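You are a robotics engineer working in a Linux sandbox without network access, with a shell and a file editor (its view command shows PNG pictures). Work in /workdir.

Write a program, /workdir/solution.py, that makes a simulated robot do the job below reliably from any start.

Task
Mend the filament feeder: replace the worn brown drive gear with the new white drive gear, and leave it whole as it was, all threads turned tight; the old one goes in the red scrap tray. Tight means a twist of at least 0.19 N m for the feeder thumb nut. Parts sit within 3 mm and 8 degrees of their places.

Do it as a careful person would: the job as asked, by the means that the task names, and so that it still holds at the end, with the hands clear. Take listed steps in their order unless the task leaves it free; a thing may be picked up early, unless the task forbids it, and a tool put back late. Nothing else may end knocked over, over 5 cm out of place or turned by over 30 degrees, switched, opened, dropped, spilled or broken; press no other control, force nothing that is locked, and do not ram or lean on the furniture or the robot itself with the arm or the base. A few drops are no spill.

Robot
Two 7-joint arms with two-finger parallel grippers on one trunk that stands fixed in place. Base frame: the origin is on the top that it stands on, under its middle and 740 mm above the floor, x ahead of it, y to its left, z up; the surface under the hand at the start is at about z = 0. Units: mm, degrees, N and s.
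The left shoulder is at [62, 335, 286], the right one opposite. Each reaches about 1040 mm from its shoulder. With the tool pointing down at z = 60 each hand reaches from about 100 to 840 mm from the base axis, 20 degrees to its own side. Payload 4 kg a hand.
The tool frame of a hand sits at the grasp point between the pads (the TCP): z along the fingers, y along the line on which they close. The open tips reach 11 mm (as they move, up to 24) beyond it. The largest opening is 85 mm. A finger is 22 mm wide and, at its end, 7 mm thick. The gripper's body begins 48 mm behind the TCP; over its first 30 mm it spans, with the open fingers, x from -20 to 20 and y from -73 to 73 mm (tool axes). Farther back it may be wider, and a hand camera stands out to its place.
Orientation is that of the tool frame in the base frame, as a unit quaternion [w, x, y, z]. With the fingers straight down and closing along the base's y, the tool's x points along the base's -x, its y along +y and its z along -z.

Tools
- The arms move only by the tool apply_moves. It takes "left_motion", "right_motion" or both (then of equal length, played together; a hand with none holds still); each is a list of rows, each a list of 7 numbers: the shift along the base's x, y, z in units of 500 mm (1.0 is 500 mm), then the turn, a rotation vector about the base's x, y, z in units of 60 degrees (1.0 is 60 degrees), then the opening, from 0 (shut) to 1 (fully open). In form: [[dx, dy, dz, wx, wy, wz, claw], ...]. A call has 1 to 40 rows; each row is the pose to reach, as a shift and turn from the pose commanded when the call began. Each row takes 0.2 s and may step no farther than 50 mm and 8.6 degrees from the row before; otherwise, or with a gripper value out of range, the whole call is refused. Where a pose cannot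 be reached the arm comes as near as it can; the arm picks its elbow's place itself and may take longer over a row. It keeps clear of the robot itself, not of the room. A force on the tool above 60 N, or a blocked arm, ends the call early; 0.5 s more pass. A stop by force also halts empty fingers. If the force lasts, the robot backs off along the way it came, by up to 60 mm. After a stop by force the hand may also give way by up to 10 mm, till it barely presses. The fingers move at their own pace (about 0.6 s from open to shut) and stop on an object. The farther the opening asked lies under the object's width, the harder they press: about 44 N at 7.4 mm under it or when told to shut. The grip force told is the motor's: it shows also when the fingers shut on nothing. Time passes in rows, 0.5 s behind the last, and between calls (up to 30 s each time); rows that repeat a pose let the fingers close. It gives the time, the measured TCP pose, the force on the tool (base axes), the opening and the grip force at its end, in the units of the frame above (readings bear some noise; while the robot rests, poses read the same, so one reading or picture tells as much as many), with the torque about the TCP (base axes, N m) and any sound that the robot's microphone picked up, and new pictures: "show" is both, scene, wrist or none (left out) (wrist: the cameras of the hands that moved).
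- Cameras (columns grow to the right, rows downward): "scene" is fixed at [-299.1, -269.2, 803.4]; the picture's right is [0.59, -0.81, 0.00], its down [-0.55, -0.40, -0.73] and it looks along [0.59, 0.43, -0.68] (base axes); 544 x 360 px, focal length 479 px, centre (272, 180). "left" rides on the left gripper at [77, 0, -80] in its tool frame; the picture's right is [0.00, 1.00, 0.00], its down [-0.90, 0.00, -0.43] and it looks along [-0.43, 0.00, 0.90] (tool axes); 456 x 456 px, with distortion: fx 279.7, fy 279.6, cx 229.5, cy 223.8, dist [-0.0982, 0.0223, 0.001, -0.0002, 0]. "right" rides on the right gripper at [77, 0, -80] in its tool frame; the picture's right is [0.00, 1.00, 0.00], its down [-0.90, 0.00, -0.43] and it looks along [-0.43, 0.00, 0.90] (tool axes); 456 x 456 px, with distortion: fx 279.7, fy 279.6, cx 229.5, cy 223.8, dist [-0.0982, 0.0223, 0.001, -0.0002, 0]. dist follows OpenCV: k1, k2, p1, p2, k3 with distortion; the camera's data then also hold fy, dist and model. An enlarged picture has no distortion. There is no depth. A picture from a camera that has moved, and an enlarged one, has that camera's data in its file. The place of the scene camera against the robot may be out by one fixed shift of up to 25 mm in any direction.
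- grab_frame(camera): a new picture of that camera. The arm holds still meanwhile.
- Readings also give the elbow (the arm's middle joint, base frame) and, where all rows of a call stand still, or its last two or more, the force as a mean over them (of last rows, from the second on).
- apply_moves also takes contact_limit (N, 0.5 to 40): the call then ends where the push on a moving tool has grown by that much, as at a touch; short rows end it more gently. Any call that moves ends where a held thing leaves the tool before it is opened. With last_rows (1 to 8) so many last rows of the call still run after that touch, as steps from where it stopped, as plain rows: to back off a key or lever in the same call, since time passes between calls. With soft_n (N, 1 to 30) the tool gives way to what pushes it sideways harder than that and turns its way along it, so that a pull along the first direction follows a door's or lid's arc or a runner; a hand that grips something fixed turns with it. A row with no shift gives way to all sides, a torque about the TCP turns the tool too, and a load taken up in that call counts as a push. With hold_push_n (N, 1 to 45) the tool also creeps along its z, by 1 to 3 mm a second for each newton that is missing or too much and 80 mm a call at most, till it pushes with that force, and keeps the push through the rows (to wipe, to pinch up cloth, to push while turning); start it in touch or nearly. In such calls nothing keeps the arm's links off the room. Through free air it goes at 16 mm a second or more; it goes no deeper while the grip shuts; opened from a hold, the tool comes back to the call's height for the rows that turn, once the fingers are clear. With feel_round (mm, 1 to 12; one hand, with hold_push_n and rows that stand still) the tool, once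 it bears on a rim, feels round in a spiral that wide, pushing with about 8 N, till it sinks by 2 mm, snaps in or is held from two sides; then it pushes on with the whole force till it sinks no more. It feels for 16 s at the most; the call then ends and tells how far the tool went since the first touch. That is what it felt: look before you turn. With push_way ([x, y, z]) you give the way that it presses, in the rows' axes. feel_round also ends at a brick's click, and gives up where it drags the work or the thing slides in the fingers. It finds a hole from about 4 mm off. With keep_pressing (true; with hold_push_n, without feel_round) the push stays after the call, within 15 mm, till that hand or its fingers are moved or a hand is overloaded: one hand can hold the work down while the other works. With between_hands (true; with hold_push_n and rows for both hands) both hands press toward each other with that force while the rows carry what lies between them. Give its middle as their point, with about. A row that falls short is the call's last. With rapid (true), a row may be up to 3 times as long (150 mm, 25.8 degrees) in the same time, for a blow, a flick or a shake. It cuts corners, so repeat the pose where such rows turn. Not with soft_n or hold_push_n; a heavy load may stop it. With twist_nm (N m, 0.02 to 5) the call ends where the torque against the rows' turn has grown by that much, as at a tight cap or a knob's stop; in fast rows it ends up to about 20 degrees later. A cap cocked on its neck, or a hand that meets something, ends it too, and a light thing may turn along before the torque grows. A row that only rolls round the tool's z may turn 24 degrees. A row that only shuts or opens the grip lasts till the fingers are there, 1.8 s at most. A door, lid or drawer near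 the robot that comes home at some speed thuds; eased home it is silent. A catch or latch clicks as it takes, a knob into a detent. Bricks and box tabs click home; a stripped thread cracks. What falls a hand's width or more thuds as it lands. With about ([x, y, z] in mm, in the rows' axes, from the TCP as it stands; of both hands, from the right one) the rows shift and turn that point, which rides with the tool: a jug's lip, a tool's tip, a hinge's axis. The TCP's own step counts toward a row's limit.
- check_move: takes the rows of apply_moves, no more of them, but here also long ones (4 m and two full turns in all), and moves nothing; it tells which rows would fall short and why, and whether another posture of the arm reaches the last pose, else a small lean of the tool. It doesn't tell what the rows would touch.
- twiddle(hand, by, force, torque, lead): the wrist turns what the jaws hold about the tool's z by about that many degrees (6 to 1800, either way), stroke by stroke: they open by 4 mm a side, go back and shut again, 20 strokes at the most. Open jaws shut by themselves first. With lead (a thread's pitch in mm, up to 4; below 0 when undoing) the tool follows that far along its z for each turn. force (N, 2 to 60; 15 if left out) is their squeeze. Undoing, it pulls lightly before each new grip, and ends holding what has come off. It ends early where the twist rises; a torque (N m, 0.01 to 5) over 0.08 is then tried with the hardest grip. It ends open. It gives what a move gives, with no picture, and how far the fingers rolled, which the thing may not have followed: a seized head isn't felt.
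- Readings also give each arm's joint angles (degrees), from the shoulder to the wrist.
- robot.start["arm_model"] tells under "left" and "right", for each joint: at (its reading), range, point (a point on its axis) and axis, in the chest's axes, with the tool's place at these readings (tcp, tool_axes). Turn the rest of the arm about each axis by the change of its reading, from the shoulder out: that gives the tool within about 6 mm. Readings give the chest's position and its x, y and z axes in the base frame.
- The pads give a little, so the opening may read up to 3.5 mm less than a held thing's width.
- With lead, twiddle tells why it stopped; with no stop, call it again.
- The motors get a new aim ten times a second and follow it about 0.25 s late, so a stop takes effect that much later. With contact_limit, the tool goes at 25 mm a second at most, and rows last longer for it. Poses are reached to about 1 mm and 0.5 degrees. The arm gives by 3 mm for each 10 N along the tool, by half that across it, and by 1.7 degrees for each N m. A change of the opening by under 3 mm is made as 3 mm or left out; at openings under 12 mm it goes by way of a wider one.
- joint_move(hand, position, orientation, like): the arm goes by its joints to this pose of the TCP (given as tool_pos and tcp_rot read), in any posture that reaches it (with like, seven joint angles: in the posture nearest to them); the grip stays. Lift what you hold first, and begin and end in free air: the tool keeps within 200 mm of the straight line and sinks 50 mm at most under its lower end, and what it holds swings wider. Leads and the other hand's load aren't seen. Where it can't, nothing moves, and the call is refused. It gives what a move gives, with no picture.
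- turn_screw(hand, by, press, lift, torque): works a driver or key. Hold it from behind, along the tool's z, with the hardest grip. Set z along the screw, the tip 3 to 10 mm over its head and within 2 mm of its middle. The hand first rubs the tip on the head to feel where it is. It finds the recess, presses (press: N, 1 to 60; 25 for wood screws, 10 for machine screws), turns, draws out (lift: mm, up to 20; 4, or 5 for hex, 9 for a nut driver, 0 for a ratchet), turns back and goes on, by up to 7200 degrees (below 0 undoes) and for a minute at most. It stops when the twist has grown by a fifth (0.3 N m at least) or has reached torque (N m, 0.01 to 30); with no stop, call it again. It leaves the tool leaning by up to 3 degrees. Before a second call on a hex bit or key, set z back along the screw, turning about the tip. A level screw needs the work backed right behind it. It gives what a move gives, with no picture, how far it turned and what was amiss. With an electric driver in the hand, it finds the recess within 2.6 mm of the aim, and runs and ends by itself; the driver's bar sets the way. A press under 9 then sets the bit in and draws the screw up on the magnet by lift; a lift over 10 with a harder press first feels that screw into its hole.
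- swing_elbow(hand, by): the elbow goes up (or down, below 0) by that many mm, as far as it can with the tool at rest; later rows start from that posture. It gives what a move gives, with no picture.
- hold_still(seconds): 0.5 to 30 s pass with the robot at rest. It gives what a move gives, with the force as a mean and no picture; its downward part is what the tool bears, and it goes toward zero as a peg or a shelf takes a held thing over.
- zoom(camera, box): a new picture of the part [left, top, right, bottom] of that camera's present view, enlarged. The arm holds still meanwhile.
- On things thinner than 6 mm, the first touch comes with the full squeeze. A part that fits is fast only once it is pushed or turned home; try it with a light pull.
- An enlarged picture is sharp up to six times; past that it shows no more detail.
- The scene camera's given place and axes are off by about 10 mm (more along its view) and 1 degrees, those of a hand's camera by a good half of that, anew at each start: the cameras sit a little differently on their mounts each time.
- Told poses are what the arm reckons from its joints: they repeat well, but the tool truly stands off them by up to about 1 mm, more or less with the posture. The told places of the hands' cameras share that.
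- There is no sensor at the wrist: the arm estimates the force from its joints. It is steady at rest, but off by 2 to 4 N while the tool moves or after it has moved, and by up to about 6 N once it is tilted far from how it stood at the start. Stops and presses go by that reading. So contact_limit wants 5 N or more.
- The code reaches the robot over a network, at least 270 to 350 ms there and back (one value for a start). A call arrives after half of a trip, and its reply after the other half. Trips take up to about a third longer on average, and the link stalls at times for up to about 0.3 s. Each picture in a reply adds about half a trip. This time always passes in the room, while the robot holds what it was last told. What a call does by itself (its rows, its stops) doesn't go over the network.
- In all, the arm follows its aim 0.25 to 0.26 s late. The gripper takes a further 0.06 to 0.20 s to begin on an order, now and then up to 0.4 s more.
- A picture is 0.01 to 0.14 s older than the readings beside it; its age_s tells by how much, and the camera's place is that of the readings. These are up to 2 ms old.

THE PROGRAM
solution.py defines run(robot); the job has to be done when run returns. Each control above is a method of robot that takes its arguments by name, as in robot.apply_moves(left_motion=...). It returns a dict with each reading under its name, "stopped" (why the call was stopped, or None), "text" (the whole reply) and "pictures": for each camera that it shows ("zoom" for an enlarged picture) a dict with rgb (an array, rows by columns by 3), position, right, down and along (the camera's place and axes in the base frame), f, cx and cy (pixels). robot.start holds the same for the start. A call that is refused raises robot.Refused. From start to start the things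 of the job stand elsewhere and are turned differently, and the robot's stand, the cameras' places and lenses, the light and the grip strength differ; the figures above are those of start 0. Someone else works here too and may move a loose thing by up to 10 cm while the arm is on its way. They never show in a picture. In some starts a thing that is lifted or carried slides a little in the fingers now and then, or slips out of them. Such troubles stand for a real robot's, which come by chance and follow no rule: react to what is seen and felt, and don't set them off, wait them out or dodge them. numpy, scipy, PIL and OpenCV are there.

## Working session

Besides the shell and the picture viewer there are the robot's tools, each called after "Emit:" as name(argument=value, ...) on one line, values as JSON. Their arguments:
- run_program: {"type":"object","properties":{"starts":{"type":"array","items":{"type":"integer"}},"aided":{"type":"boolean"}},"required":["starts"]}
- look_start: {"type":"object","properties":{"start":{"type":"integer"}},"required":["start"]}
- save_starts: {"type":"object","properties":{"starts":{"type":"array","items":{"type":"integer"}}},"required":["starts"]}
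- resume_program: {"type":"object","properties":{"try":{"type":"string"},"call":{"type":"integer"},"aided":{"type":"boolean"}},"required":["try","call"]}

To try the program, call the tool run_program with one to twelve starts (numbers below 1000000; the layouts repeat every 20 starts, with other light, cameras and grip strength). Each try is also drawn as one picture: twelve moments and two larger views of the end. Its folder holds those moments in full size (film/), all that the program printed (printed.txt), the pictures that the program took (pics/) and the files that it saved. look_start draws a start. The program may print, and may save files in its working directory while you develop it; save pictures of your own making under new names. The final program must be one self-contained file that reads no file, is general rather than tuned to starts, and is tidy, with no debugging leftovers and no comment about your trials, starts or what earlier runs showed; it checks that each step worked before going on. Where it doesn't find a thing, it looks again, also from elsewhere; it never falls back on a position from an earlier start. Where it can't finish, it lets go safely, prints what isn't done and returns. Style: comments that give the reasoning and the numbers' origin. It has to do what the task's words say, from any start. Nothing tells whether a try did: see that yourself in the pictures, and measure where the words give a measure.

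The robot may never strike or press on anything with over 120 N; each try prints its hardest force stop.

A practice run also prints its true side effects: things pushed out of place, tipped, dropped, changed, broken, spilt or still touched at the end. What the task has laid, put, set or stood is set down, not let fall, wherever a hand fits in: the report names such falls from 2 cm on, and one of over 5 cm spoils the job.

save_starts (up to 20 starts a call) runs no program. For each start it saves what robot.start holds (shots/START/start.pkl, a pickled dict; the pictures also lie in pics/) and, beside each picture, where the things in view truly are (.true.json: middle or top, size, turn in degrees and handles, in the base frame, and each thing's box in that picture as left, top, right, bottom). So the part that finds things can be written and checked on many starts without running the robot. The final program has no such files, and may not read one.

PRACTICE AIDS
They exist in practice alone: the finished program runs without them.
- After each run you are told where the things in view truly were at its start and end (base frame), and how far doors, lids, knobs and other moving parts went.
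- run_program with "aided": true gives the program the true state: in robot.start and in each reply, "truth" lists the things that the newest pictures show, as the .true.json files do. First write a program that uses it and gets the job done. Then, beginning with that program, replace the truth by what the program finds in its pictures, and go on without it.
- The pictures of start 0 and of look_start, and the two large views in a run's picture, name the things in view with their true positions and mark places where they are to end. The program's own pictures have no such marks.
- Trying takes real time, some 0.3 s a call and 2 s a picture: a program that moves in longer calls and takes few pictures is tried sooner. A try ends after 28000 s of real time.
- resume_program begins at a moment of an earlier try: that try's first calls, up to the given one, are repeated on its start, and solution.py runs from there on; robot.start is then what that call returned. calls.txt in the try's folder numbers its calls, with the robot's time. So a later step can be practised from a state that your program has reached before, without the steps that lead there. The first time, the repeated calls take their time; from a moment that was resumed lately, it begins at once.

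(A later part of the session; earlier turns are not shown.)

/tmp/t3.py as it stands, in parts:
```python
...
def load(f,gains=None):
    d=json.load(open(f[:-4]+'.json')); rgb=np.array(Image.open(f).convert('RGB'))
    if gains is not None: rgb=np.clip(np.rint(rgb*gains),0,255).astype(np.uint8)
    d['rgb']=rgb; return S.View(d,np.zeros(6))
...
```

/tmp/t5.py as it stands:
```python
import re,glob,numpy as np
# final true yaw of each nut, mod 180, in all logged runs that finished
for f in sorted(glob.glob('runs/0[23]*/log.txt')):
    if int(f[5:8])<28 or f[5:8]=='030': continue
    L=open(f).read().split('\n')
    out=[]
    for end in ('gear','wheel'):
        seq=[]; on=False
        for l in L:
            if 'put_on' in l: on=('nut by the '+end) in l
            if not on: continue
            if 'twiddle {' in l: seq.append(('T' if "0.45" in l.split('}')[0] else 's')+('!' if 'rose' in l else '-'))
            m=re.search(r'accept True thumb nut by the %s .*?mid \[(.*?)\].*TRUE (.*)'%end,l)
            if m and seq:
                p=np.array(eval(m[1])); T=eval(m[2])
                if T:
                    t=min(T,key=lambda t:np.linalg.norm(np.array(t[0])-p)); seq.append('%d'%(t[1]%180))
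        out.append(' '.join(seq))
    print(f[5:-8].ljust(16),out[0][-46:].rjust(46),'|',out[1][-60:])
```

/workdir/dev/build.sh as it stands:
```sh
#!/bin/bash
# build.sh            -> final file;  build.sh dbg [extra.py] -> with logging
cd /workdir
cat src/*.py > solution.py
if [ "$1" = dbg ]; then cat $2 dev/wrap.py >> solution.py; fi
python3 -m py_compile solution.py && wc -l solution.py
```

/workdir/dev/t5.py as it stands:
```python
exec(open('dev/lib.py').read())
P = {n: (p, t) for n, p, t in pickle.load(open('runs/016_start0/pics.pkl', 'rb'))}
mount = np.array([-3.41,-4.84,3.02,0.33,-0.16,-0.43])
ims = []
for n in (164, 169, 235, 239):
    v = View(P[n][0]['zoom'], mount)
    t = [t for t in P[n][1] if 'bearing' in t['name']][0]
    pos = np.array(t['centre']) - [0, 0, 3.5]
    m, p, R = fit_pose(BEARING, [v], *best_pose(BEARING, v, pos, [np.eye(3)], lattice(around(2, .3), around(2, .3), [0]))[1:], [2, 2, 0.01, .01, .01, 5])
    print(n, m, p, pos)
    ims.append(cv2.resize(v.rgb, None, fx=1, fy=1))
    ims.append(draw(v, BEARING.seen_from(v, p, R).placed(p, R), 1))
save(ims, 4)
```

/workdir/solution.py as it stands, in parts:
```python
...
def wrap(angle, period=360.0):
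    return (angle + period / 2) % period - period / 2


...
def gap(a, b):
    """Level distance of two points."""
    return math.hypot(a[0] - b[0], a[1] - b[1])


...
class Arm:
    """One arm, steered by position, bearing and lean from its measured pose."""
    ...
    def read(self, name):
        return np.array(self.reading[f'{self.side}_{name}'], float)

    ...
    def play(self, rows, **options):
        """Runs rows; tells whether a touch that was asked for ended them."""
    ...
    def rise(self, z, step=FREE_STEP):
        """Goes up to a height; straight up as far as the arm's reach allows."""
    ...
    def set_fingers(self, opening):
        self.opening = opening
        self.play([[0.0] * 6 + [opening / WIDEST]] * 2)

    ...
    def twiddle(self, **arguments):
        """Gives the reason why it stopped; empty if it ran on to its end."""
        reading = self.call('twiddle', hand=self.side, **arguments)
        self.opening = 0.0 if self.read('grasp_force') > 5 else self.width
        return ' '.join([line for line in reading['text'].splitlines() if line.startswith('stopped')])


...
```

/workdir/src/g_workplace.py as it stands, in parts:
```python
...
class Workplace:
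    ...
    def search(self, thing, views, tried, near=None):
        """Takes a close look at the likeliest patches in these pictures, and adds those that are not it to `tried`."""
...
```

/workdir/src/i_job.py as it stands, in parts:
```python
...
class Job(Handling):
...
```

Emit:
run_program(starts=[41616,316,336,356,376,325,344,328], aided=true)

```text
start 41616: the program ran to its end; ended at 1583 s after 564 calls; force stops 0; side effects: none; picture: runs/041_start41616/film.png
truly, at the start (base frame, mm): new white drive gear middle [92.0, -124.0, 16.0], turned -34.0 degrees; orange gear cover middle [235.0, 50.0, 80.0], turned -90.0 degrees; feeder thumb nut middle [235.0, 122.0, 86.0], turned -90.0 degrees; feeder thumb nut middle [235.0, -22.0, 86.0], turned -90.0 degrees; yellow feed wheel middle [235.0, 70.0, 94.0], turned -90.0 degrees; worn brown drive gear middle [235.0, 30.0, 50.0], turned -90.0 degrees; red scrap tray inside top [350.0, -350.0, 4.0], turned -90.0 degrees; leaflet middle [578.0, 128.0, 133.0], turned -92.0 degrees; gear peg middle [230.0, -150.0, 9.0], turned -90.0 degrees; red scrap tray middle [350.0, -350.0, 14.0], turned -90.0 degrees
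truly, at the end (base frame, mm): new white drive gear middle [235.0, 30.0, 50.0], turned -30.0 degrees; orange gear cover middle [235.0, 50.0, 80.0], turned -90.0 degrees; feeder thumb nut middle [235.0, 122.0, 86.0], turned -116.0 degrees; feeder thumb nut middle [235.0, -22.0, 86.0], turned 80.0 degrees; yellow feed wheel middle [235.0, 70.0, 94.0], turned -92.0 degrees; worn brown drive gear middle [351.0, -351.0, 20.0], turned -89.0 degrees; red scrap tray inside top [350.0, -350.0, 4.0], turned -90.0 degrees; red scrap tray middle [350.0, -350.0, 14.0], turned -90.0 degrees; gear peg middle [230.0, -150.0, 9.0], turned -90.0 degrees
The feeder is mended and the old gear is in the scrap tray.

start 316: the program ran to its end; ended at 1541 s after 574 calls; force stops 0; side effects: none; picture: runs/041_start316/film.png
truly, at the start (base frame, mm): new white drive gear middle [92.0, -124.0, 16.0], turned -34.0 degrees; orange gear cover middle [235.0, 50.0, 80.0], turned -90.0 degrees; feeder thumb nut middle [235.0, 122.0, 86.0], turned -90.0 degrees; feeder thumb nut middle [235.0, -22.0, 86.0], turned -90.0 degrees; yellow feed wheel middle [235.0, 70.0, 94.0], turned -90.0 degrees; worn brown drive gear middle [235.0, 30.0, 50.0], turned -90.0 degrees; red scrap tray inside top [350.0, -350.0, 4.0], turned -90.0 degrees; leaflet middle [578.0, 128.0, 133.0], turned -92.0 degrees; red scrap tray middle [350.0, -350.0, 14.0], turned -90.0 degrees; gear peg middle [230.0, -150.0, 9.0], turned -90.0 degrees
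truly, at the end (base frame, mm): orange gear cover middle [235.0, 50.0, 80.0], turned -90.0 degrees; feeder thumb nut middle [235.0, 122.0, 86.0], turned -119.0 degrees; feeder thumb nut middle [235.0, -22.0, 86.0], turned 73.0 degrees; yellow feed wheel middle [235.0, 70.0, 94.0], turned -91.0 degrees; worn brown drive gear middle [350.0, -349.0, 20.0], turned -91.0 degrees; red scrap tray inside top [350.0, -350.0, 4.0], turned -90.0 degrees; red scrap tray middle [350.0, -350.0, 14.0], turned -90.0 degrees; gear peg middle [230.0, -150.0, 9.0], turned -90.0 degrees
The feeder is mended and the old gear is in the scrap tray.

start 336: the program ran to its end; ended at 1646 s after 636 calls; force stops 0; side effects: none; picture: runs/041_start336/film.png
truly, at the start (base frame, mm): new white drive gear middle [92.0, -124.0, 16.0], turned -34.0 degrees; orange gear cover middle [235.0, 50.0, 80.0], turned -90.0 degrees; feeder thumb nut middle [235.0, 122.0, 86.0], turned -90.0 degrees; feeder thumb nut middle [235.0, -22.0, 86.0], turned -90.0 degrees; yellow feed wheel middle [235.0, 70.0, 94.0], turned -90.0 degrees; worn brown drive gear middle [235.0, 30.0, 50.0], turned -90.0 degrees; red scrap tray inside top [350.0, -350.0, 4.0], turned -90.0 degrees; leaflet middle [578.0, 128.0, 133.0], turned -92.0 degrees; gear peg middle [230.0, -150.0, 9.0], turned -90.0 degrees; red scrap tray middle [350.0, -350.0, 14.0], turned -90.0 degrees
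truly, at the end (base frame, mm): new white drive gear middle [235.0, 30.0, 50.0], turned -97.0 degrees; orange gear cover middle [236.0, 50.0, 80.0], turned -90.0 degrees; feeder thumb nut middle [235.0, 122.0, 86.0], turned 69.0 degrees; feeder thumb nut middle [235.0, -22.0, 86.0], turned 82.0 degrees; yellow feed wheel middle [235.0, 70.0, 94.0], turned -90.0 degrees; worn brown drive gear middle [350.0, -352.0, 20.0], turned -95.0 degrees; red scrap tray inside top [350.0, -350.0, 4.0], turned -90.0 degrees; red scrap tray middle [350.0, -350.0, 14.0], turned -90.0 degrees; gear peg middle [230.0, -150.0, 9.0], turned -90.0 degrees
The feeder is mended and the old gear is in the scrap tray.

start 356: the program ran to its end; ended at 1499 s after 568 calls; force stops 0; side effects: none; picture: runs/041_start356/film.png
truly, at the start (base frame, mm): orange gear cover middle [235.0, 50.0, 80.0], turned -90.0 degrees; feeder thumb nut middle [235.0, 122.0, 86.0], turned -90.0 degrees; feeder thumb nut middle [235.0, -22.0, 86.0], turned -90.0 degrees; yellow feed wheel middle [235.0, 70.0, 94.0], turned -90.0 degrees; worn brown drive gear middle [235.0, 30.0, 50.0], turned -90.0 degrees; red scrap tray inside top [350.0, -350.0, 4.0], turned -90.0 degrees; leaflet middle [578.0, 128.0, 133.0], turned -92.0 degrees; red scrap tray middle [350.0, -350.0, 14.0], turned -90.0 degrees; gear peg middle [230.0, -150.0, 9.0], turned -90.0 degrees
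truly, at the end (base frame, mm): new white drive gear middle [235.0, 30.0, 50.0], turned -34.0 degrees; orange gear cover middle [235.0, 50.0, 80.0], turned -90.0 degrees; feeder thumb nut middle [235.0, 122.0, 86.0], turned 65.0 degrees; feeder thumb nut middle [235.0, -22.0, 86.0], turned 58.0 degrees; yellow feed wheel middle [235.0, 70.0, 94.0], turned -90.0 degrees; worn brown drive gear middle [349.0, -351.0, 20.0], turned -92.0 degrees; red scrap tray inside top [350.0, -350.0, 4.0], turned -90.0 degrees; red scrap tray middle [350.0, -350.0, 14.0], turned -90.0 degrees; gear peg middle [230.0, -150.0, 9.0], turned -90.0 degrees
The feeder is mended and the old gear is in the scrap tray.

start 376: the program ran to its end; ended at 1612 s after 571 calls; force stops 0; side effects: none; picture: runs/041_start376/film.png
truly, at the start (base frame, mm): new white drive gear middle [92.0, -124.0, 16.0], turned -34.0 degrees; orange gear cover middle [235.0, 50.0, 80.0], turned -90.0 degrees; feeder thumb nut middle [235.0, 122.0, 86.0], turned -90.0 degrees; feeder thumb nut middle [235.0, -22.0, 86.0], turned -90.0 degrees; yellow feed wheel middle [235.0, 70.0, 94.0], turned -90.0 degrees; worn brown drive gear middle [235.0, 30.0, 50.0], turned -90.0 degrees; red scrap tray inside top [350.0, -350.0, 4.0], turned -90.0 degrees; leaflet middle [578.0, 128.0, 133.0], turned -92.0 degrees; gear peg middle [230.0, -150.0, 9.0], turned -90.0 degrees; red scrap tray middle [350.0, -350.0, 14.0], turned -90.0 degrees
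truly, at the end (base frame, mm): new white drive gear middle [235.0, 29.0, 50.0], turned -34.0 degrees; orange gear cover middle [235.0, 50.0, 80.0], turned -90.0 degrees; feeder thumb nut middle [235.0, 122.0, 86.0], turned 62.0 degrees; feeder thumb nut middle [235.0, -22.0, 86.0], turned 71.0 degrees; yellow feed wheel middle [235.0, 70.0, 94.0], turned -90.0 degrees; worn brown drive gear middle [350.0, -351.0, 20.0], turned -90.0 degrees; red scrap tray inside top [350.0, -350.0, 4.0], turned -90.0 degrees; red scrap tray middle [350.0, -350.0, 14.0], turned -90.0 degrees; gear peg middle [230.0, -150.0, 9.0], turned -90.0 degrees
The feeder is mended and the old gear is in the scrap tray.

start 325: the program ran to its end; ended at 1537 s after 557 calls; force stops 0; side effects: none; picture: runs/041_start325/film.png
truly, at the start (base frame, mm): steel pinion middle [135.0, 70.0, 46.0], turned -72.0 degrees; new white drive gear middle [213.0, -134.0, 16.0], turned -152.0 degrees; orange gear cover middle [135.0, 50.0, 80.0], turned -90.0 degrees; feeder thumb nut middle [135.0, 122.0, 86.0], turned -90.0 degrees; feeder thumb nut middle [135.0, -22.0, 86.0], turned -90.0 degrees; yellow feed wheel middle [135.0, 70.0, 94.0], turned -90.0 degrees; worn brown drive gear middle [135.0, 30.0, 50.0], turned -90.0 degrees; red scrap tray inside top [250.0, -350.0, 4.0], turned -90.0 degrees; leaflet middle [492.0, -65.0, 133.0], turned -80.0 degrees; red scrap tray middle [250.0, -350.0, 14.0], turned -90.0 degrees; gear peg middle [130.0, -150.0, 9.0], turned -90.0 degrees
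truly, at the end (base frame, mm): steel pinion middle [135.0, 70.0, 46.0], turned -70.0 degrees; new white drive gear middle [135.0, 30.0, 50.0], turned -152.0 degrees; orange gear cover middle [135.0, 50.0, 80.0], turned -90.0 degrees; feeder thumb nut middle [135.0, 122.0, 86.0], turned 59.0 degrees; feeder thumb nut middle [135.0, -22.0, 86.0], turned 74.0 degrees; yellow feed wheel middle [135.0, 70.0, 94.0], turned -95.0 degrees; worn brown drive gear middle [248.0, -350.0, 20.0], turned -152.0 degrees; red scrap tray inside top [250.0, -350.0, 4.0], turned -90.0 degrees; red scrap tray middle [250.0, -350.0, 14.0], turned -90.0 degrees; gear peg middle [130.0, -150.0, 9.0], turned -90.0 degrees
The feeder is mended and the old gear is in the scrap tray.

start 344: the program ran to its end; ended at 1578 s after 558 calls; force stops 0; side effects: none; picture: runs/041_start344/film.png
truly, at the start (base frame, mm): new white drive gear middle [100.0, -126.0, 16.0], turned -144.0 degrees; orange gear cover middle [235.0, 50.0, 80.0], turned -90.0 degrees; feeder thumb nut middle [235.0, 122.0, 86.0], turned -90.0 degrees; feeder thumb nut middle [235.0, -22.0, 86.0], turned -90.0 degrees; yellow feed wheel middle [235.0, 70.0, 94.0], turned -90.0 degrees; worn brown drive gear middle [235.0, 30.0, 50.0], turned -90.0 degrees; red scrap tray inside top [350.0, -350.0, 4.0], turned -90.0 degrees; leaflet middle [630.0, -62.0, 133.0], turned -93.0 degrees; red scrap tray middle [350.0, -350.0, 14.0], turned -90.0 degrees; gear peg middle [230.0, -150.0, 9.0], turned -90.0 degrees
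truly, at the end (base frame, mm): new white drive gear middle [235.0, 30.0, 50.0], turned -144.0 degrees; orange gear cover middle [235.0, 50.0, 80.0], turned -90.0 degrees; feeder thumb nut middle [235.0, 122.0, 86.0], turned 65.0 degrees; feeder thumb nut middle [235.0, -22.0, 86.0], turned 75.0 degrees; yellow feed wheel middle [235.0, 70.0, 94.0], turned -92.0 degrees; worn brown drive gear middle [351.0, -349.0, 20.0], turned -92.0 degrees; red scrap tray inside top [350.0, -350.0, 4.0], turned -90.0 degrees; red scrap tray middle [350.0, -350.0, 14.0], turned -90.0 degrees; gear peg middle [230.0, -150.0, 9.0], turned -90.0 degrees
The feeder is mended and the old gear is in the scrap tray.

start 328: the program ran to its end; ended at 1537 s after 548 calls; force stops 0; side effects: none; picture: runs/041_start328/film.png
truly, at the start (base frame, mm): new white drive gear middle [135.0, -169.0, 16.0], turned -161.0 degrees; orange gear cover middle [235.0, 100.0, 80.0], turned -90.0 degrees; feeder thumb nut middle [235.0, 172.0, 86.0], turned -90.0 degrees; feeder thumb nut middle [235.0, 28.0, 86.0], turned -90.0 degrees; yellow feed wheel middle [235.0, 120.0, 94.0], turned -90.0 degrees; worn brown drive gear middle [235.0, 80.0, 50.0], turned -90.0 degrees; red scrap tray inside top [350.0, -300.0, 4.0], turned -90.0 degrees; leaflet middle [528.0, 18.0, 133.0], turned -104.0 degrees; gear peg middle [230.0, -100.0, 9.0], turned -90.0 degrees; red scrap tray middle [350.0, -300.0, 14.0], turned -90.0 degrees
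truly, at the end (base frame, mm): new white drive gear middle [235.0, 80.0, 50.0], turned -131.0 degrees; orange gear cover middle [235.0, 100.0, 80.0], turned -90.0 degrees; feeder thumb nut middle [235.0, 172.0, 86.0], turned -105.0 degrees; feeder thumb nut middle [235.0, 28.0, 86.0], turned 77.0 degrees; yellow feed wheel middle [235.0, 120.0, 94.0], turned -91.0 degrees; worn brown drive gear middle [350.0, -300.0, 20.0], turned -90.0 degrees; red scrap tray inside top [350.0, -300.0, 4.0], turned -90.0 degrees; red scrap tray middle [350.0, -300.0, 14.0], turned -90.0 degrees; gear peg middle [230.0, -100.0, 9.0], turned -90.0 degrees
The feeder is mended and the old gear is in the scrap tray.
```

```bash
cd /workdir && dev/build.sh; python3 /tmp/t5.py | grep "^04"; grep -H "TROUBLE\|unflip\|heard" runs/041_*/log.txt | grep -v "snap" | cut -c6-260
```

```text
1885 solution.py
041_start316/log.txt:   94.5 c075     unflip
041_start316/log.txt:  119.8 c088     apply_moves {} [236.1, 70.0, 134.2] w 32.0 F [0.5, 0.5, 1.1] T [-0.02, 0.07, -0.09] ['heard: pop']
041_start316/log.txt:  925.8 c404   TROUBLE the fingers did not get the thumb nut by the gear
041_start325/log.txt:  102.8 c077     apply_moves {} [134.3, 70.3, 133.8] w 31.8 F [0.5, 0.6, -1.4] T [-0.01, 0.15, -0.13] ['heard: pop']
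041_start325/log.txt:  776.9 c308   unflip
041_start325/log.txt: 1462.1 c501   TROUBLE the fingers did not get the feed wheel
041_start328/log.txt:  100.5 c075     apply_moves {} [235.6, 119.7, 134.2] w 32.0 F [0.4, 0.9, 0.3] T [-0.15, 0.09, 0.08] ['heard: pop']
041_start336/log.txt:   91.9 c073     unflip
041_start336/log.txt:  117.8 c086     apply_moves {} [235.7, 69.0, 135.0] w 32.0 F [-0.5, -0.3, -0.8] T [-0.14, -0.05, -0.01] ['heard: pop']
041_start336/log.txt:  785.4 c298   TROUBLE the fingers did not get the white drive gear
041_start336/log.txt:  840.8 c353     TROUBLE the white drive gear sits askew in the fingers
041_start336/log.txt:  848.3 c358     TROUBLE the right hand stays 3 mm and 25 degrees short of its aim
041_start336/log.txt:  856.0 c363     TROUBLE the right hand stays 4 mm and 8 degrees short of its aim
041_start336/log.txt:  875.6 c375 unflip
041_start344/log.txt:  114.4 c088     apply_moves {} [235.3, 70.9, 133.7] w 31.9 F [0.0, 0.5, -2.0] T [-0.15, -0.06, -0.22] ['heard: pop']
041_start356/log.txt:   94.2 c075     unflip
041_start356/log.txt:  119.2 c088     apply_moves {} [236.1, 69.8, 134.5] w 32.0 F [-0.9, -0.2, -2.0] T [0.08, -0.21, -0.14] ['heard: pop']
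041_start356/log.txt:  853.4 c356     TROUBLE stopped in row 2 (right hand): the held thing left the tool; the commanded pose is now the measured one
041_start376/log.txt:   93.6 c073     unflip
041_start376/log.txt:  117.0 c086     apply_moves {} [234.9, 70.4, 134.9] w 32.0 F [-2.0, 0.6, 0.1] T [-0.06, -0.27, 0.03] ['heard: pop']
041_start41616/log.txt:   93.2 c075     unflip
041_start41616/log.txt:  114.9 c088     apply_moves {} [236.2, 71.1, 134.2] w 32.0 F [-1.2, -0.5, -1.9] T [0.15, -0.26, -0.04] ['heard: pop']
```

```bash
cd /workdir && cat > /tmp/t6.py <<'EOF'
import json,glob,sys,numpy as np
r=sys.argv[1]; a,b=int(sys.argv[2]),int(sys.argv[3])
calls=[l.split() for l in open(f'runs/{r}/calls.txt')]
pc=[c for c in calls if c[3] in('zoom','grab_frame')]
fs=[f for f in sorted(glob.glob(f'runs/{r}/pics/*.json')) if not f.split('/')[-1].startswith('000')]
assert len(fs)==len(pc),(len(fs),len(pc))
prev=0
for f,c in zip(fs,pc):
    n=int(c[0]); d=json.load(open(f))
    between=''.join({'twiddle':'T','apply_moves':'m','check_move':'','hold_still':'','swing_elbow':'E','joint_move':'J','zoom':'','grab_frame':''}[k[3]] for k in calls[prev:n]); prev=n
    if not a<=n<=b: continue
    right=np.array(d['right']); bearing=np.degrees(np.arctan2(right[1],right[0]))+90
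    x=np.array([np.cos(np.radians(bearing)),np.sin(np.radians(bearing)),0]); tcp=np.array(d['position'])-77*x-[0,0,80]
    print(n,c[1],between,f.split('/')[-1][:-5],'tcp',tcp.round().astype(int).tolist(),'bearing %.0f'%((bearing+180)%360-180))
EOF
python3 /tmp/t6.py 040_start41616 76 603; echo; python3 /tmp/t6.py 040_start316 90 140;  python3 /tmp/t6.py 040_start316 460 525
```

```text
80 102.7 EmJm 095_zoom tcp [236, 70, 165] bearing 90
86 110.4 mmm 103_zoom tcp [237, 71, 114] bearing 90
89 114.7 m 106_zoom tcp [236, 71, 134] bearing 90
95 122.2 mmm 113_zoom tcp [281, 200, 50] bearing 90
104 133.9 mmmmmm 124_zoom tcp [236, 124, 165] bearing 90
110 141.8 mmm 131_zoom tcp [236, 123, 107] bearing 90
114 219.8 Tm 136_zoom tcp [234, 122, 110] bearing -90
119 292.6 mTm 142_zoom tcp [234, 123, 112] bearing -90
124 362.1 mTm 148_zoom tcp [235, 122, 119] bearing -90
132 375.6 Emmmm 156_zoom tcp [220, 211, 48] bearing 90
141 388.3 mmmmmm 166_zoom tcp [237, -21, 165] bearing 90
147 395.9 mmm 172_zoom tcp [236, -21, 107] bearing 90
151 474.0 Tm 177_zoom tcp [234, -22, 110] bearing -69
156 546.5 mTm 183_zoom tcp [234, -22, 112] bearing -70
163 602.9 mmmTm 191_zoom tcp [237, -22, 120] bearing -70
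171 616.1 Emmmm 199_zoom tcp [311, -89, 47] bearing 90
180 627.6 mmmmmm 208_zoom tcp [238, 51, 165] bearing 90
186 636.3 mmm 215_zoom tcp [236, 52, 98] bearing 90
189 641.3 m 218_zoom tcp [236, 53, 128] bearing 90
195 648.2 mmm 224_zoom tcp [341, 91, 45] bearing 90
204 659.7 mmmmmm 233_zoom tcp [237, 30, 164] bearing 90
227 691.6 mmmmmmmmmmmmmmmmmmm 257_zoom tcp [237, 31, 164] bearing 90
233 699.8 mmm 263_zoom tcp [236, 32, 103] bearing 90
237 703.9 mm 268_zoom tcp [235, 32, 110] bearing 90
243 710.5 mmm 274_zoom tcp [341, -38, 46] bearing 90
252 721.6 mmmmmm 283_zoom tcp [237, 31, 165] bearing 90
258 729.9 mmm 289_zoom tcp [237, 31, 82] bearing 90
261 736.4 m 292_zoom tcp [237, 32, 132] bearing 90
266 743.9 mm 298_zoom tcp [352, -393, 177] bearing 90
271 748.7 mm 303_zoom tcp [352, -350, 73] bearing 90
279 758.1 mmmmm 311_zoom tcp [351, -425, 146] bearing 90
283 761.8 m 315_zoom tcp [352, -394, 177] bearing 90
288 767.0 m 320_zoom tcp [159, -160, 142] bearing 150
304 779.4 Emmm 336_zoom tcp [94, -109, 38] bearing 90
307 782.6 m 340_zoom tcp [93, -109, 48] bearing 90
313 789.9 mmm 346_zoom tcp [235, 44, 129] bearing 90
326 808.6 mmmmmmmmmm 359_zoom tcp [236, 31, 165] bearing 90
330 814.3 m 363_zoom tcp [340, -116, 118] bearing 90
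336 823.0 mmm 369_zoom tcp [341, -40, 25] bearing 90
339 826.2 m 373_zoom tcp [341, -40, 35] bearing 90
344 832.4 mm 378_zoom tcp [236, 32, 115] bearing 90
354 845.2 mmmmmmm 388_zoom tcp [236, 31, 165] bearing 90
370 868.1 mmmmmmmmmmm 404_zoom tcp [236, 31, 165] bearing 90
375 873.5 mm 410_zoom tcp [341, 57, 162] bearing 90
382 883.7 mmmm 417_zoom tcp [341, 91, 25] bearing 91
385 886.9 m 420_zoom tcp [341, 91, 35] bearing 91
391 894.5 mmm 426_zoom tcp [236, 52, 135] bearing 90
400 905.9 mmmmmm 435_zoom tcp [237, 51, 164] bearing 90
404 910.4 m 439_zoom tcp [310, -166, 125] bearing 90
410 918.6 mmm 446_zoom tcp [312, -88, 29] bearing 90
413 921.9 m 449_zoom tcp [312, -88, 38] bearing 90
419 928.5 mmm 455_zoom tcp [235, -20, 127] bearing 90
427 1000.0 mmmmTm 464_zoom tcp [237, -21, 111] bearing -91
433 1066.5 mmTm 471_zoom tcp [237, -21, 108] bearing -151
440 1124.6 mmmTm 479_zoom tcp [236, -21, 107] bearing -30
445 1142.5 mTm 484_zoom tcp [236, -21, 106] bearing -45
450 1159.8 mTm 489_zoom tcp [236, -20, 106] bearing -49
455 1168.0 mm 494_zoom tcp [235, -20, 165] bearing 90
459 1172.8 m 498_zoom tcp [221, 133, 125] bearing 90
466 1182.0 mmmm 506_zoom tcp [220, 211, 30] bearing 90
469 1185.3 m 509_zoom tcp [220, 211, 38] bearing 90
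474 1191.6 mm 514_zoom tcp [235, 124, 127] bearing 90
482 1261.9 mmmmTm 523_zoom tcp [236, 124, 113] bearing -90
487 1337.5 mTm 529_zoom tcp [237, 123, 109] bearing -90
493 1391.8 mmTm 535_zoom tcp [236, 123, 107] bearing 35
498 1405.8 mTm 541_zoom tcp [235, 123, 105] bearing -55
504 1429.3 mmTm 547_zoom tcp [236, 122, 105] bearing -84
509 1445.6 mTm 552_zoom tcp [236, 124, 106] bearing -93
514 1463.0 mTm 557_zoom tcp [236, 123, 107] bearing -97
519 1483.5 mTm 563_zoom tcp [236, 122, 106] bearing -127
527 1496.5 mmmmm 571_zoom tcp [236, 123, 164] bearing 90
531 1500.1 m 575_zoom tcp [281, 125, 129] bearing 90
539 1511.4 mmmmm 583_zoom tcp [282, 202, 30] bearing 90
542 1514.6 m 586_zoom tcp [281, 201, 40] bearing 90
547 1520.3 mm 591_zoom tcp [236, 73, 139] bearing 90
556 1531.5 mmmmmm 600_zoom tcp [236, 71, 165] bearing 90
572 1555.4 mmmmmmmmmmm 616_zoom tcp [235, 71, 165] bearing 90
576 1558.9 m 621_zoom tcp [236, 71, 164] bearing 90
594 1583.7 mmmmmmmmmmmmm 639_zoom tcp [236, 72, 165] bearing 90
598 1590.0 m 643_zoom tcp [353, -426, 147] bearing 90
602 1594.3 m 647_zoom tcp [352, -394, 178] bearing 90

92 119.5 mm 112_zoom tcp [236, 69, 134] bearing 90
98 127.1 mmm 119_zoom tcp [261, 199, 51] bearing 90
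107 138.7 mmmmmm 130_zoom tcp [237, 122, 164] bearing 90
113 147.0 mmm 137_zoom tcp [237, 122, 107] bearing 90
117 227.0 Tm 142_zoom tcp [235, 122, 110] bearing -90
122 299.6 mTm 148_zoom tcp [234, 121, 111] bearing -90
127 369.3 mTm 154_zoom tcp [235, 121, 120] bearing -90
135 382.8 Emmmm 162_zoom tcp [332, 180, 46] bearing 90
460 1183.5 mTm 502_zoom tcp [236, -23, 106] bearing -50
466 1198.7 mmTm 508_zoom tcp [236, -22, 106] bearing -140
473 1211.1 mmmm 515_zoom tcp [236, -23, 165] bearing 90
477 1216.0 m 519_zoom tcp [331, 103, 125] bearing 90
484 1226.0 mmmm 526_zoom tcp [332, 180, 28] bearing 90
487 1229.5 m 530_zoom tcp [332, 180, 38] bearing 90
493 1236.9 mmm 536_zoom tcp [237, 122, 127] bearing 90
501 1308.5 mmmmTm 545_zoom tcp [237, 123, 116] bearing -90
506 1384.9 mTm 551_zoom tcp [237, 123, 111] bearing -90
511 1451.7 mTm 556_zoom tcp [235, 121, 108] bearing 46
516 1471.2 mTm 562_zoom tcp [237, 122, 106] bearing 25
521 1492.7 mTm 567_zoom tcp [236, 122, 106] bearing -64
```

```bash
cd /workdir && sed -n 556,596p runs/040_start41616/calls.txt | tr '\n' ';'; echo; sed -n 516,526p runs/040_start316/calls.txt | tr '\n' ';'; python3 - <<'EOF'
import pickle
m = pickle.load(open('/workdir/shots/0/start.pkl', 'rb'))['arm_model']
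open('/workdir/dev/endtorque.py','w').write('''

def run(robot):
    arm = Arm.__new__(Arm)
    arm.robot, arm.side, arm.reading, arm.opening, arm.heard = robot, 'right', robot.start, 44.5, ''
    arm.foot = np.add(robot.start['chest position'], %r)
    def nut():
        T = [t for t in robot.grab_frame(camera='right')['truth'] if 'nut' in t['name']]
        return min(T, key=lambda t: gap(np.array(t['centre']), arm.position))
    Y = nut()['yaw']; print('final', nut()['centre'], Y, 'hand', arm.position)
    print(arm.twiddle(by=-45, force=60, lead=-1.0), 'backed to', nut()['yaw'])
    arm.set_fingers(0); out = []
    for k in range(32):
        T = []
        for j in range(8):
            arm.play([[0, 0, 0, 0, 0, -0.25 / 60, 0.0]]); T.append(float(arm.read('wrist_torque')[2]))
        out.append((round(wrap(Y - nut()['yaw'])), round(float(np.mean(T)), 2)))
    print('grip', arm.read('grasp_force'), 'heard', arm.heard, out)
    arm.set_fingers(45); arm.rise(150)
''' % list(map(float,m['right']['point'][0])))
EOF
cat src/*.py dev/endtorque.py > solution.py; python3 -m py_compile solution.py
```

```text
556 1531.5 s zoom;557 1532.2 s check_move;558 1533.7 s apply_moves;559 1536.0 s apply_moves;560 1539.2 s apply_moves;561 1540.4 s apply_moves;562 1541.7 s apply_moves;563 1542.7 s apply_moves;564 1543.0 s check_move;565 1544.1 s apply_moves;566 1546.2 s apply_moves;567 1550.2 s apply_moves;568 1551.8 s apply_moves;569 1552.2 s check_move;570 1553.7 s apply_moves;571 1555.1 s hold_still;572 1555.4 s zoom;573 1556.1 s check_move;574 1557.2 s apply_moves;575 1558.5 s hold_still;576 1558.9 s zoom;577 1559.5 s check_move;578 1561.1 s apply_moves;579 1563.2 s apply_moves;580 1566.4 s apply_moves;581 1567.6 s apply_moves;582 1568.8 s apply_moves;583 1569.8 s apply_moves;584 1570.2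 s check_move;585 1571.2 s apply_moves;586 1573.3 s apply_moves;587 1576.5 s apply_moves;588 1577.8 s apply_moves;589 1579.0 s apply_moves;590 1580.2 s apply_moves;591 1580.6 s check_move;592 1582.1 s apply_moves;593 1583.4 s hold_still;594 1583.7 s zoom;595 1584.4 s check_move;596 1588.3 s apply_moves;
516 1471.2 s zoom;517 1472.6 s apply_moves;518 1489.6 s twiddle;519 1491.0 s apply_moves;520 1492.3 s hold_still;521 1492.7 s zoom;522 1494.1 s apply_moves;523 1494.5 s check_move;524 1495.5 s apply_moves;525 1500.4 s apply_moves;526 1501.4 s apply_moves;
```

Emit:
resume_program(try="040_start41616", call=521, aided=true)

```text
start 41616: the program ran to its end; ended at 1774 s after 295 calls; force stops 0; side effects: none; picture: runs/042_start41616/film.png
truly, at the start (base frame, mm): new white drive gear middle [92.0, -124.0, 16.0], turned -34.0 degrees; orange gear cover middle [235.0, 50.0, 80.0], turned -90.0 degrees; feeder thumb nut middle [235.0, 122.0, 86.0], turned -90.0 degrees; feeder thumb nut middle [235.0, -22.0, 86.0], turned -90.0 degrees; yellow feed wheel middle [235.0, 70.0, 94.0], turned -90.0 degrees; worn brown drive gear middle [235.0, 30.0, 50.0], turned -90.0 degrees; red scrap tray inside top [350.0, -350.0, 4.0], turned -90.0 degrees; leaflet middle [578.0, 128.0, 133.0], turned -92.0 degrees; gear peg middle [230.0, -150.0, 9.0], turned -90.0 degrees; red scrap tray middle [350.0, -350.0, 14.0], turned -90.0 degrees
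truly, at the end (base frame, mm): new white drive gear middle [235.0, 30.0, 50.0], turned -30.0 degrees; orange gear cover middle [235.0, 51.0, 80.0], turned -90.0 degrees; feeder thumb nut middle [235.0, 122.0, 86.0], turned -175.0 degrees; feeder thumb nut middle [235.0, -22.0, 86.0], turned 78.0 degrees; yellow feed wheel middle [280.0, 200.0, 10.0], turned -90.0 degrees; worn brown drive gear middle [351.0, -351.0, 20.0], turned -87.0 degrees; gear peg middle [230.0, -150.0, 9.0], turned -90.0 degrees; leaflet middle [578.0, 128.0, 133.0], turned -92.0 degrees
final [235.0, 122.0, 86.0] -171.0 hand [234.8 122.8 107.5]
 backed to -162.0
grip 41.9 heard  [(-9, 0.16), (-8, 0.23), (-8, 0.3), (-7, 0.32), (-7, 0.34), (-6, 0.31), (-5, 0.32), (-5, 0.37), (-4, 0.39), (-3, 0.34), (-3, 0.37), (-2, 0.2), (-2, 0.35), (-2, 0.25), (-2, 0.23), (-1, 0.34), (-1, 0.39), (0, 0.38), (1, 0.39), (1, 0.27), (2, 0.23), (2, 0.26), (3, 0.18), (3, 0.21), (3, 0.24), (3, 0.22), (3, 0.17), (3, 0.11), (3, 0.13), (3, 0.12), (3, 0.22), (4, 0.21)]
```

Emit:
resume_program(try="040_start316", call=522, aided=true)

```text
start 316: the program ran to its end; ended at 1795 s after 295 calls; force stops 0; side effects: none; picture: runs/043_start316/film.png
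truly, at the start (base frame, mm): new white drive gear middle [92.0, -124.0, 16.0], turned -34.0 degrees; orange gear cover middle [235.0, 50.0, 80.0], turned -90.0 degrees; feeder thumb nut middle [235.0, 122.0, 86.0], turned -90.0 degrees; feeder thumb nut middle [235.0, -22.0, 86.0], turned -90.0 degrees; yellow feed wheel middle [235.0, 70.0, 94.0], turned -90.0 degrees; worn brown drive gear middle [235.0, 30.0, 50.0], turned -90.0 degrees; red scrap tray inside top [350.0, -350.0, 4.0], turned -90.0 degrees; leaflet middle [578.0, 128.0, 133.0], turned -92.0 degrees; red scrap tray middle [350.0, -350.0, 14.0], turned -90.0 degrees; gear peg middle [230.0, -150.0, 9.0], turned -90.0 degrees
truly, at the end (base frame, mm): steel pinion middle [235.0, 70.0, 46.0], turned -72.0 degrees; new white drive gear middle [235.0, 30.0, 50.0], turned -31.0 degrees; orange gear cover middle [235.0, 50.0, 80.0], turned -90.0 degrees; feeder thumb nut middle [235.0, 122.0, 86.0], turned 42.0 degrees; feeder thumb nut middle [235.0, -22.0, 86.0], turned 74.0 degrees; yellow feed wheel middle [260.0, 201.0, 10.0], turned -90.0 degrees; worn brown drive gear middle [350.0, -350.0, 20.0], turned -90.0 degrees; red scrap tray inside top [350.0, -350.0, 4.0], turned -90.0 degrees; gear peg middle [230.0, -150.0, 9.0], turned -90.0 degrees; leaflet middle [578.0, 128.0, 133.0], turned -92.0 degrees
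final [235.0, 122.0, 86.0] 34.0 hand [234.8 122.  105.7]
 backed to 83.0
grip 36.8 heard  [(-47, 0.09), (-45, 0.12), (-43, 0.04), (-41, 0.03), (-39, 0.06), (-37, 0.04), (-35, 0.12), (-33, 0.09), (-31, 0.09), (-30, 0.05), (-28, 0.04), (-26, 0.07), (-24, 0.03), (-23, 0.01), (-21, -0.02), (-20, 0.04), (-18, -0.01), (-17, 0.02), (-16, 0.03), (-14, 0.04), (-13, 0.12), (-12, 0.06), (-12, -0.05), (-11, -0.01), (-11, -0.02), (-11, -0.03), (-11, -0.02), (-10, -0.04), (-10, -0.07), (-10, -0.01), (-9, -0.01), (-8, 0.13)]
```

```bash
cd /workdir && dev/build.sh; cmp solution.py dev/solution_final_v2.py && echo restored
```

```text
1885 solution.py
restored
```

```bash
cd /workdir && python3 - <<'EOF'
import json,glob,numpy as np
for r in ('042_start41616','043_start316'):
    out=[]
    for f in sorted(glob.glob(f'runs/{r}/pics/*_right.json')):
        d=json.load(open(f)); right=np.array(d['right']); out.append(round(float((np.degrees(np.arctan2(right[1],right[0]))+90+180)%360-180),1))
    print(r,out)
import pickle
m=pickle.load(open('shots/0/start.pkl','rb'))['arm_model']['right']; print(m['range'])
EOF
grep -h CURVE runs/030_*/log.txt | cut -c1-520
```

```text
042_start41616 [-127.1, -127.1, -81.8, -83.8, -85.5, -87.5, -89.6, -91.3, -93.5, -95.3, -97.2, -99.3, -101.3, -103.6, -105.6, -107.7, -109.5, -111.4, -113.3, -115.3, -117.3, -119.3, -121.3, -123.4, -125.3, -127.5, -129.6, -131.7, -133.7, -135.9, -137.7, -139.6, -141.7, -143.6, -145.4]
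043_start316 [-64.3, -64.3, -19.8, -21.7, -23.6, -25.5, -27.9, -29.9, -31.9, -33.9, -35.8, -37.8, -39.7, -41.7, -43.6, -45.7, -47.5, -49.5, -51.7, -53.5, -55.5, -57.5, -59.6, -61.6, -63.5, -65.5, -67.4, -69.7, -71.6, -73.6, -75.7, -77.5, -79.5, -81.5, -83.6]
[[-175.0, 175.0], [-126.0, 126.0], [-175.0, 175.0], [2.0, 145.0], [-175.0, 175.0], [-117.0, 117.0], [-175.0, 175.0]]
  440.1 c334 CURVE grip 44 final -113.0 [(-27, 0.0), (-25, -0.02), (-24, -0.05), (-23, -0.04), (-21, 0.02), (-20, 0.02), (-18, 0.05), (-17, 0.05), (-16, 0.11), (-14, 0.12), (-13, 0.19), (-11, 0.16), (-10, 0.2), (-9, 0.1), (-7, 0.17), (-6, 0.21), (-5, 0.21), (-4, 0.1), (-3, 0.11), (-2, 0.21), (-1, 0.15), (-1, 0.04), (-1, 0.0), (-1, 0.05), (-1, 0.02), (-1, -0.01)]
  517.5 c354 CURVE grip 50 final -118.0 [(-6, 0.06), (-6, 0.1), (-6, 0.22), (-5, 0.27), (-5, 0.26), (-4, 0.2), (-3, 0.27), (-2, 0.32), (-2, 0.25), (-1, 0.32), (-1, 0.25), (-1, 0.29), (-1, 0.33), (0, 0.29), (0, 0.2), (0, 0.21), (1, 0.38), (1, 0.38), (2, 0.28), (3, 0.22), (4, 0.25), (4, 0.12), (5, 0.16), (5, 0.08), (5, 0.22), (5, 0.21)]
  401.9 c336 CURVE grip 38 final -113.0 [(-32, 0.04), (-31, 0.01), (-29, -0.0), (-27, 0.12), (-25, 0.23), (-23, 0.29), (-22, 0.07), (-20, 0.21), (-18, 0.19), (-17, 0.05), (-15, 0.14), (-14, 0.21), (-13, 0.19), (-11, 0.24), (-10, 0.18), (-9, 0.16), (-7, 0.2), (-6, 0.13), (-5, 0.16), (-4, 0.23), (-4, 0.32), (-3, 0.28), (-3, 0.26), (-2, 0.15), (-2, 0.08), (-2, -0.03)]
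  471.5 c357 CURVE grip 41 final -116.0 [(-22, 0.04), (-22, 0.04), (-21, 0.06), (-20, 0.04), (-19, 0.1), (-18, 0.07), (-17, 0.16), (-15, 0.17), (-14, 0.12), (-13, 0.2), (-12, 0.17), (-11, 0.15), (-11, 0.21), (-11, 0.12), (-10, 0.13), (-10, 0.12), (-10, 0.11), (-9, 0.12), (-9, 0.15), (-8, 0.07), (-8, 0.2), (-7, 0.22), (-6, 0.17), (-5, 0.1), (-4, 0.13), (-3, 0.15)]
  424.2 c348 CURVE grip 46 final -114.0 [(-25, 0.12), (-24, 0.07), (-23, 0.08), (-21, 0.12), (-20, 0.05), (-18, 0.11), (-16, 0.06), (-15, -0.04), (-14, 0.13), (-12, 0.08), (-11, 0.08), (-9, 0.08), (-8, 0.15), (-6, 0.19), (-5, 0.1), (-3, 0.13), (-2, 0.1), (-1, 0.18), (0, 0.23), (0, 0.27), (1, 0.24), (1, 0.22), (2, 0.16), (2, 0.07), (2, 0.07), (1, -0.01)]
  417.9 c339 CURVE grip 51 final -115.0 [(-32, -0.03), (-30, -0.02), (-28, -0.04), (-27, 0.02), (-25, -0.11), (-24, 0.02), (-22, 0.09), (-21, 0.1), (-19, 0.04), (-17, 0.12), (-16, 0.18), (-15, 0.16), (-13, 0.25), (-11, 0.22), (-10, 0.23), (-9, 0.2), (-7, 0.24), (-6, 0.25), (-5, 0.21), (-4, 0.18), (-3, 0.27), (-2, 0.31), (-2, 0.32), (-2, 0.24), (-2, 0.16), (-2, 0.11)]
  429.5 c338 CURVE grip 49 final -115.0 [(-26, 0.22), (-25, 0.24), (-24, 0.27), (-22, 0.23), (-21, 0.31), (-19, 0.33), (-18, 0.27), (-16, 0.28), (-15, 0.27), (-13, 0.32), (-12, 0.43), (-11, 0.31), (-9, 0.38), (-8, 0.46), (-7, 0.37), (-6, 0.45), (-4, 0.49), (-3, 0.46), (-3, 0.39), (-2, 0.4), (-2, 0.39), (-2, 0.36), (-1, 0.26), (-2, 0.18), (-2, 0.23), (-2, 0.24)]
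  450.8 c335 CURVE grip 50 final -116.0 [(-13, 0.04), (-13, 0.19), (-12, 0.09), (-11, 0.21), (-9, 0.19), (-9, 0.13), (-8, 0.19), (-8, 0.15), (-7, 0.24), (-7, 0.22), (-7, 0.15), (-7, 0.09), (-7, 0.03), (-6, 0.04), (-6, 0.21), (-5, 0.26), (-4, 0.3), (-3, 0.34), (-2, 0.34), (-1, 0.29), (0, 0.28), (0, 0.28), (1, 0.18), (1, 0.16), (2, 0.11), (2, 0.13)]
```

```bash
cd /workdir && cat > dev/again.py <<'EOF'

_steps0 = Job.steps
def _steps1(self):
    S = _steps0(self)
    return S[:-2] + [('again', self.put_on, (self.nuts[k],)) for k in (1, 0, 1)] + S[-2:]
Job.steps = _steps1
EOF
dev/build.sh dbg dev/again.py; cat > dev/nuts.py <<'EOF'
import re,glob,sys,numpy as np
for f in sorted(glob.glob(sys.argv[1]+'/log.txt')):
    out=[]; end=None
    for l in open(f):
        if 'put_on' in l:
            end='gear' if 'nut by the gear' in l else 'wheel' if 'nut by the wheel' in l else None
            if end: out.append('| '+end[0].upper()); n=0
        if not end: continue
        if 'twiddle {' in l: out.append(('T' if "0.45" in l.split('}')[0] else 's')+('!' if 'rose' in l else '-')); n=1
        m=re.search(r'accept True thumb nut by the %s .*?mid \[(.*?)\].*TRUE (.*)'%end,l)
        if m and n:
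            p=np.array(eval(m[1])); T=eval(m[2]); n=0
            if T: out[-1]+='%d'%(min(T,key=lambda t:np.linalg.norm(np.array(t[0])-p))[1]%180)
    g=re.findall(r'measure_hold True thumb.* F (\d+)',open(f).read())
    print(f[5:-8].ljust(14),'F',g[-1] if g else '',' '.join(out))
EOF
python3 - <<'EOF'
import pickle
P=pickle.load(open('/workdir/runs/041_start316/pics.pkl','rb'))
print([t for t in P[-8][2] if 'nut' in t['name']][:1])
EOF
```

```text
2004 solution.py
[{'name': 'feeder thumb nut', 'centre': [235.0, 122.0, 86.0], 'size': [25.0, 25.0, 14.0], 'yaw': -119.0, 'tilt': 0, 'foot_top_z': [79.0, 93.0]}]
```

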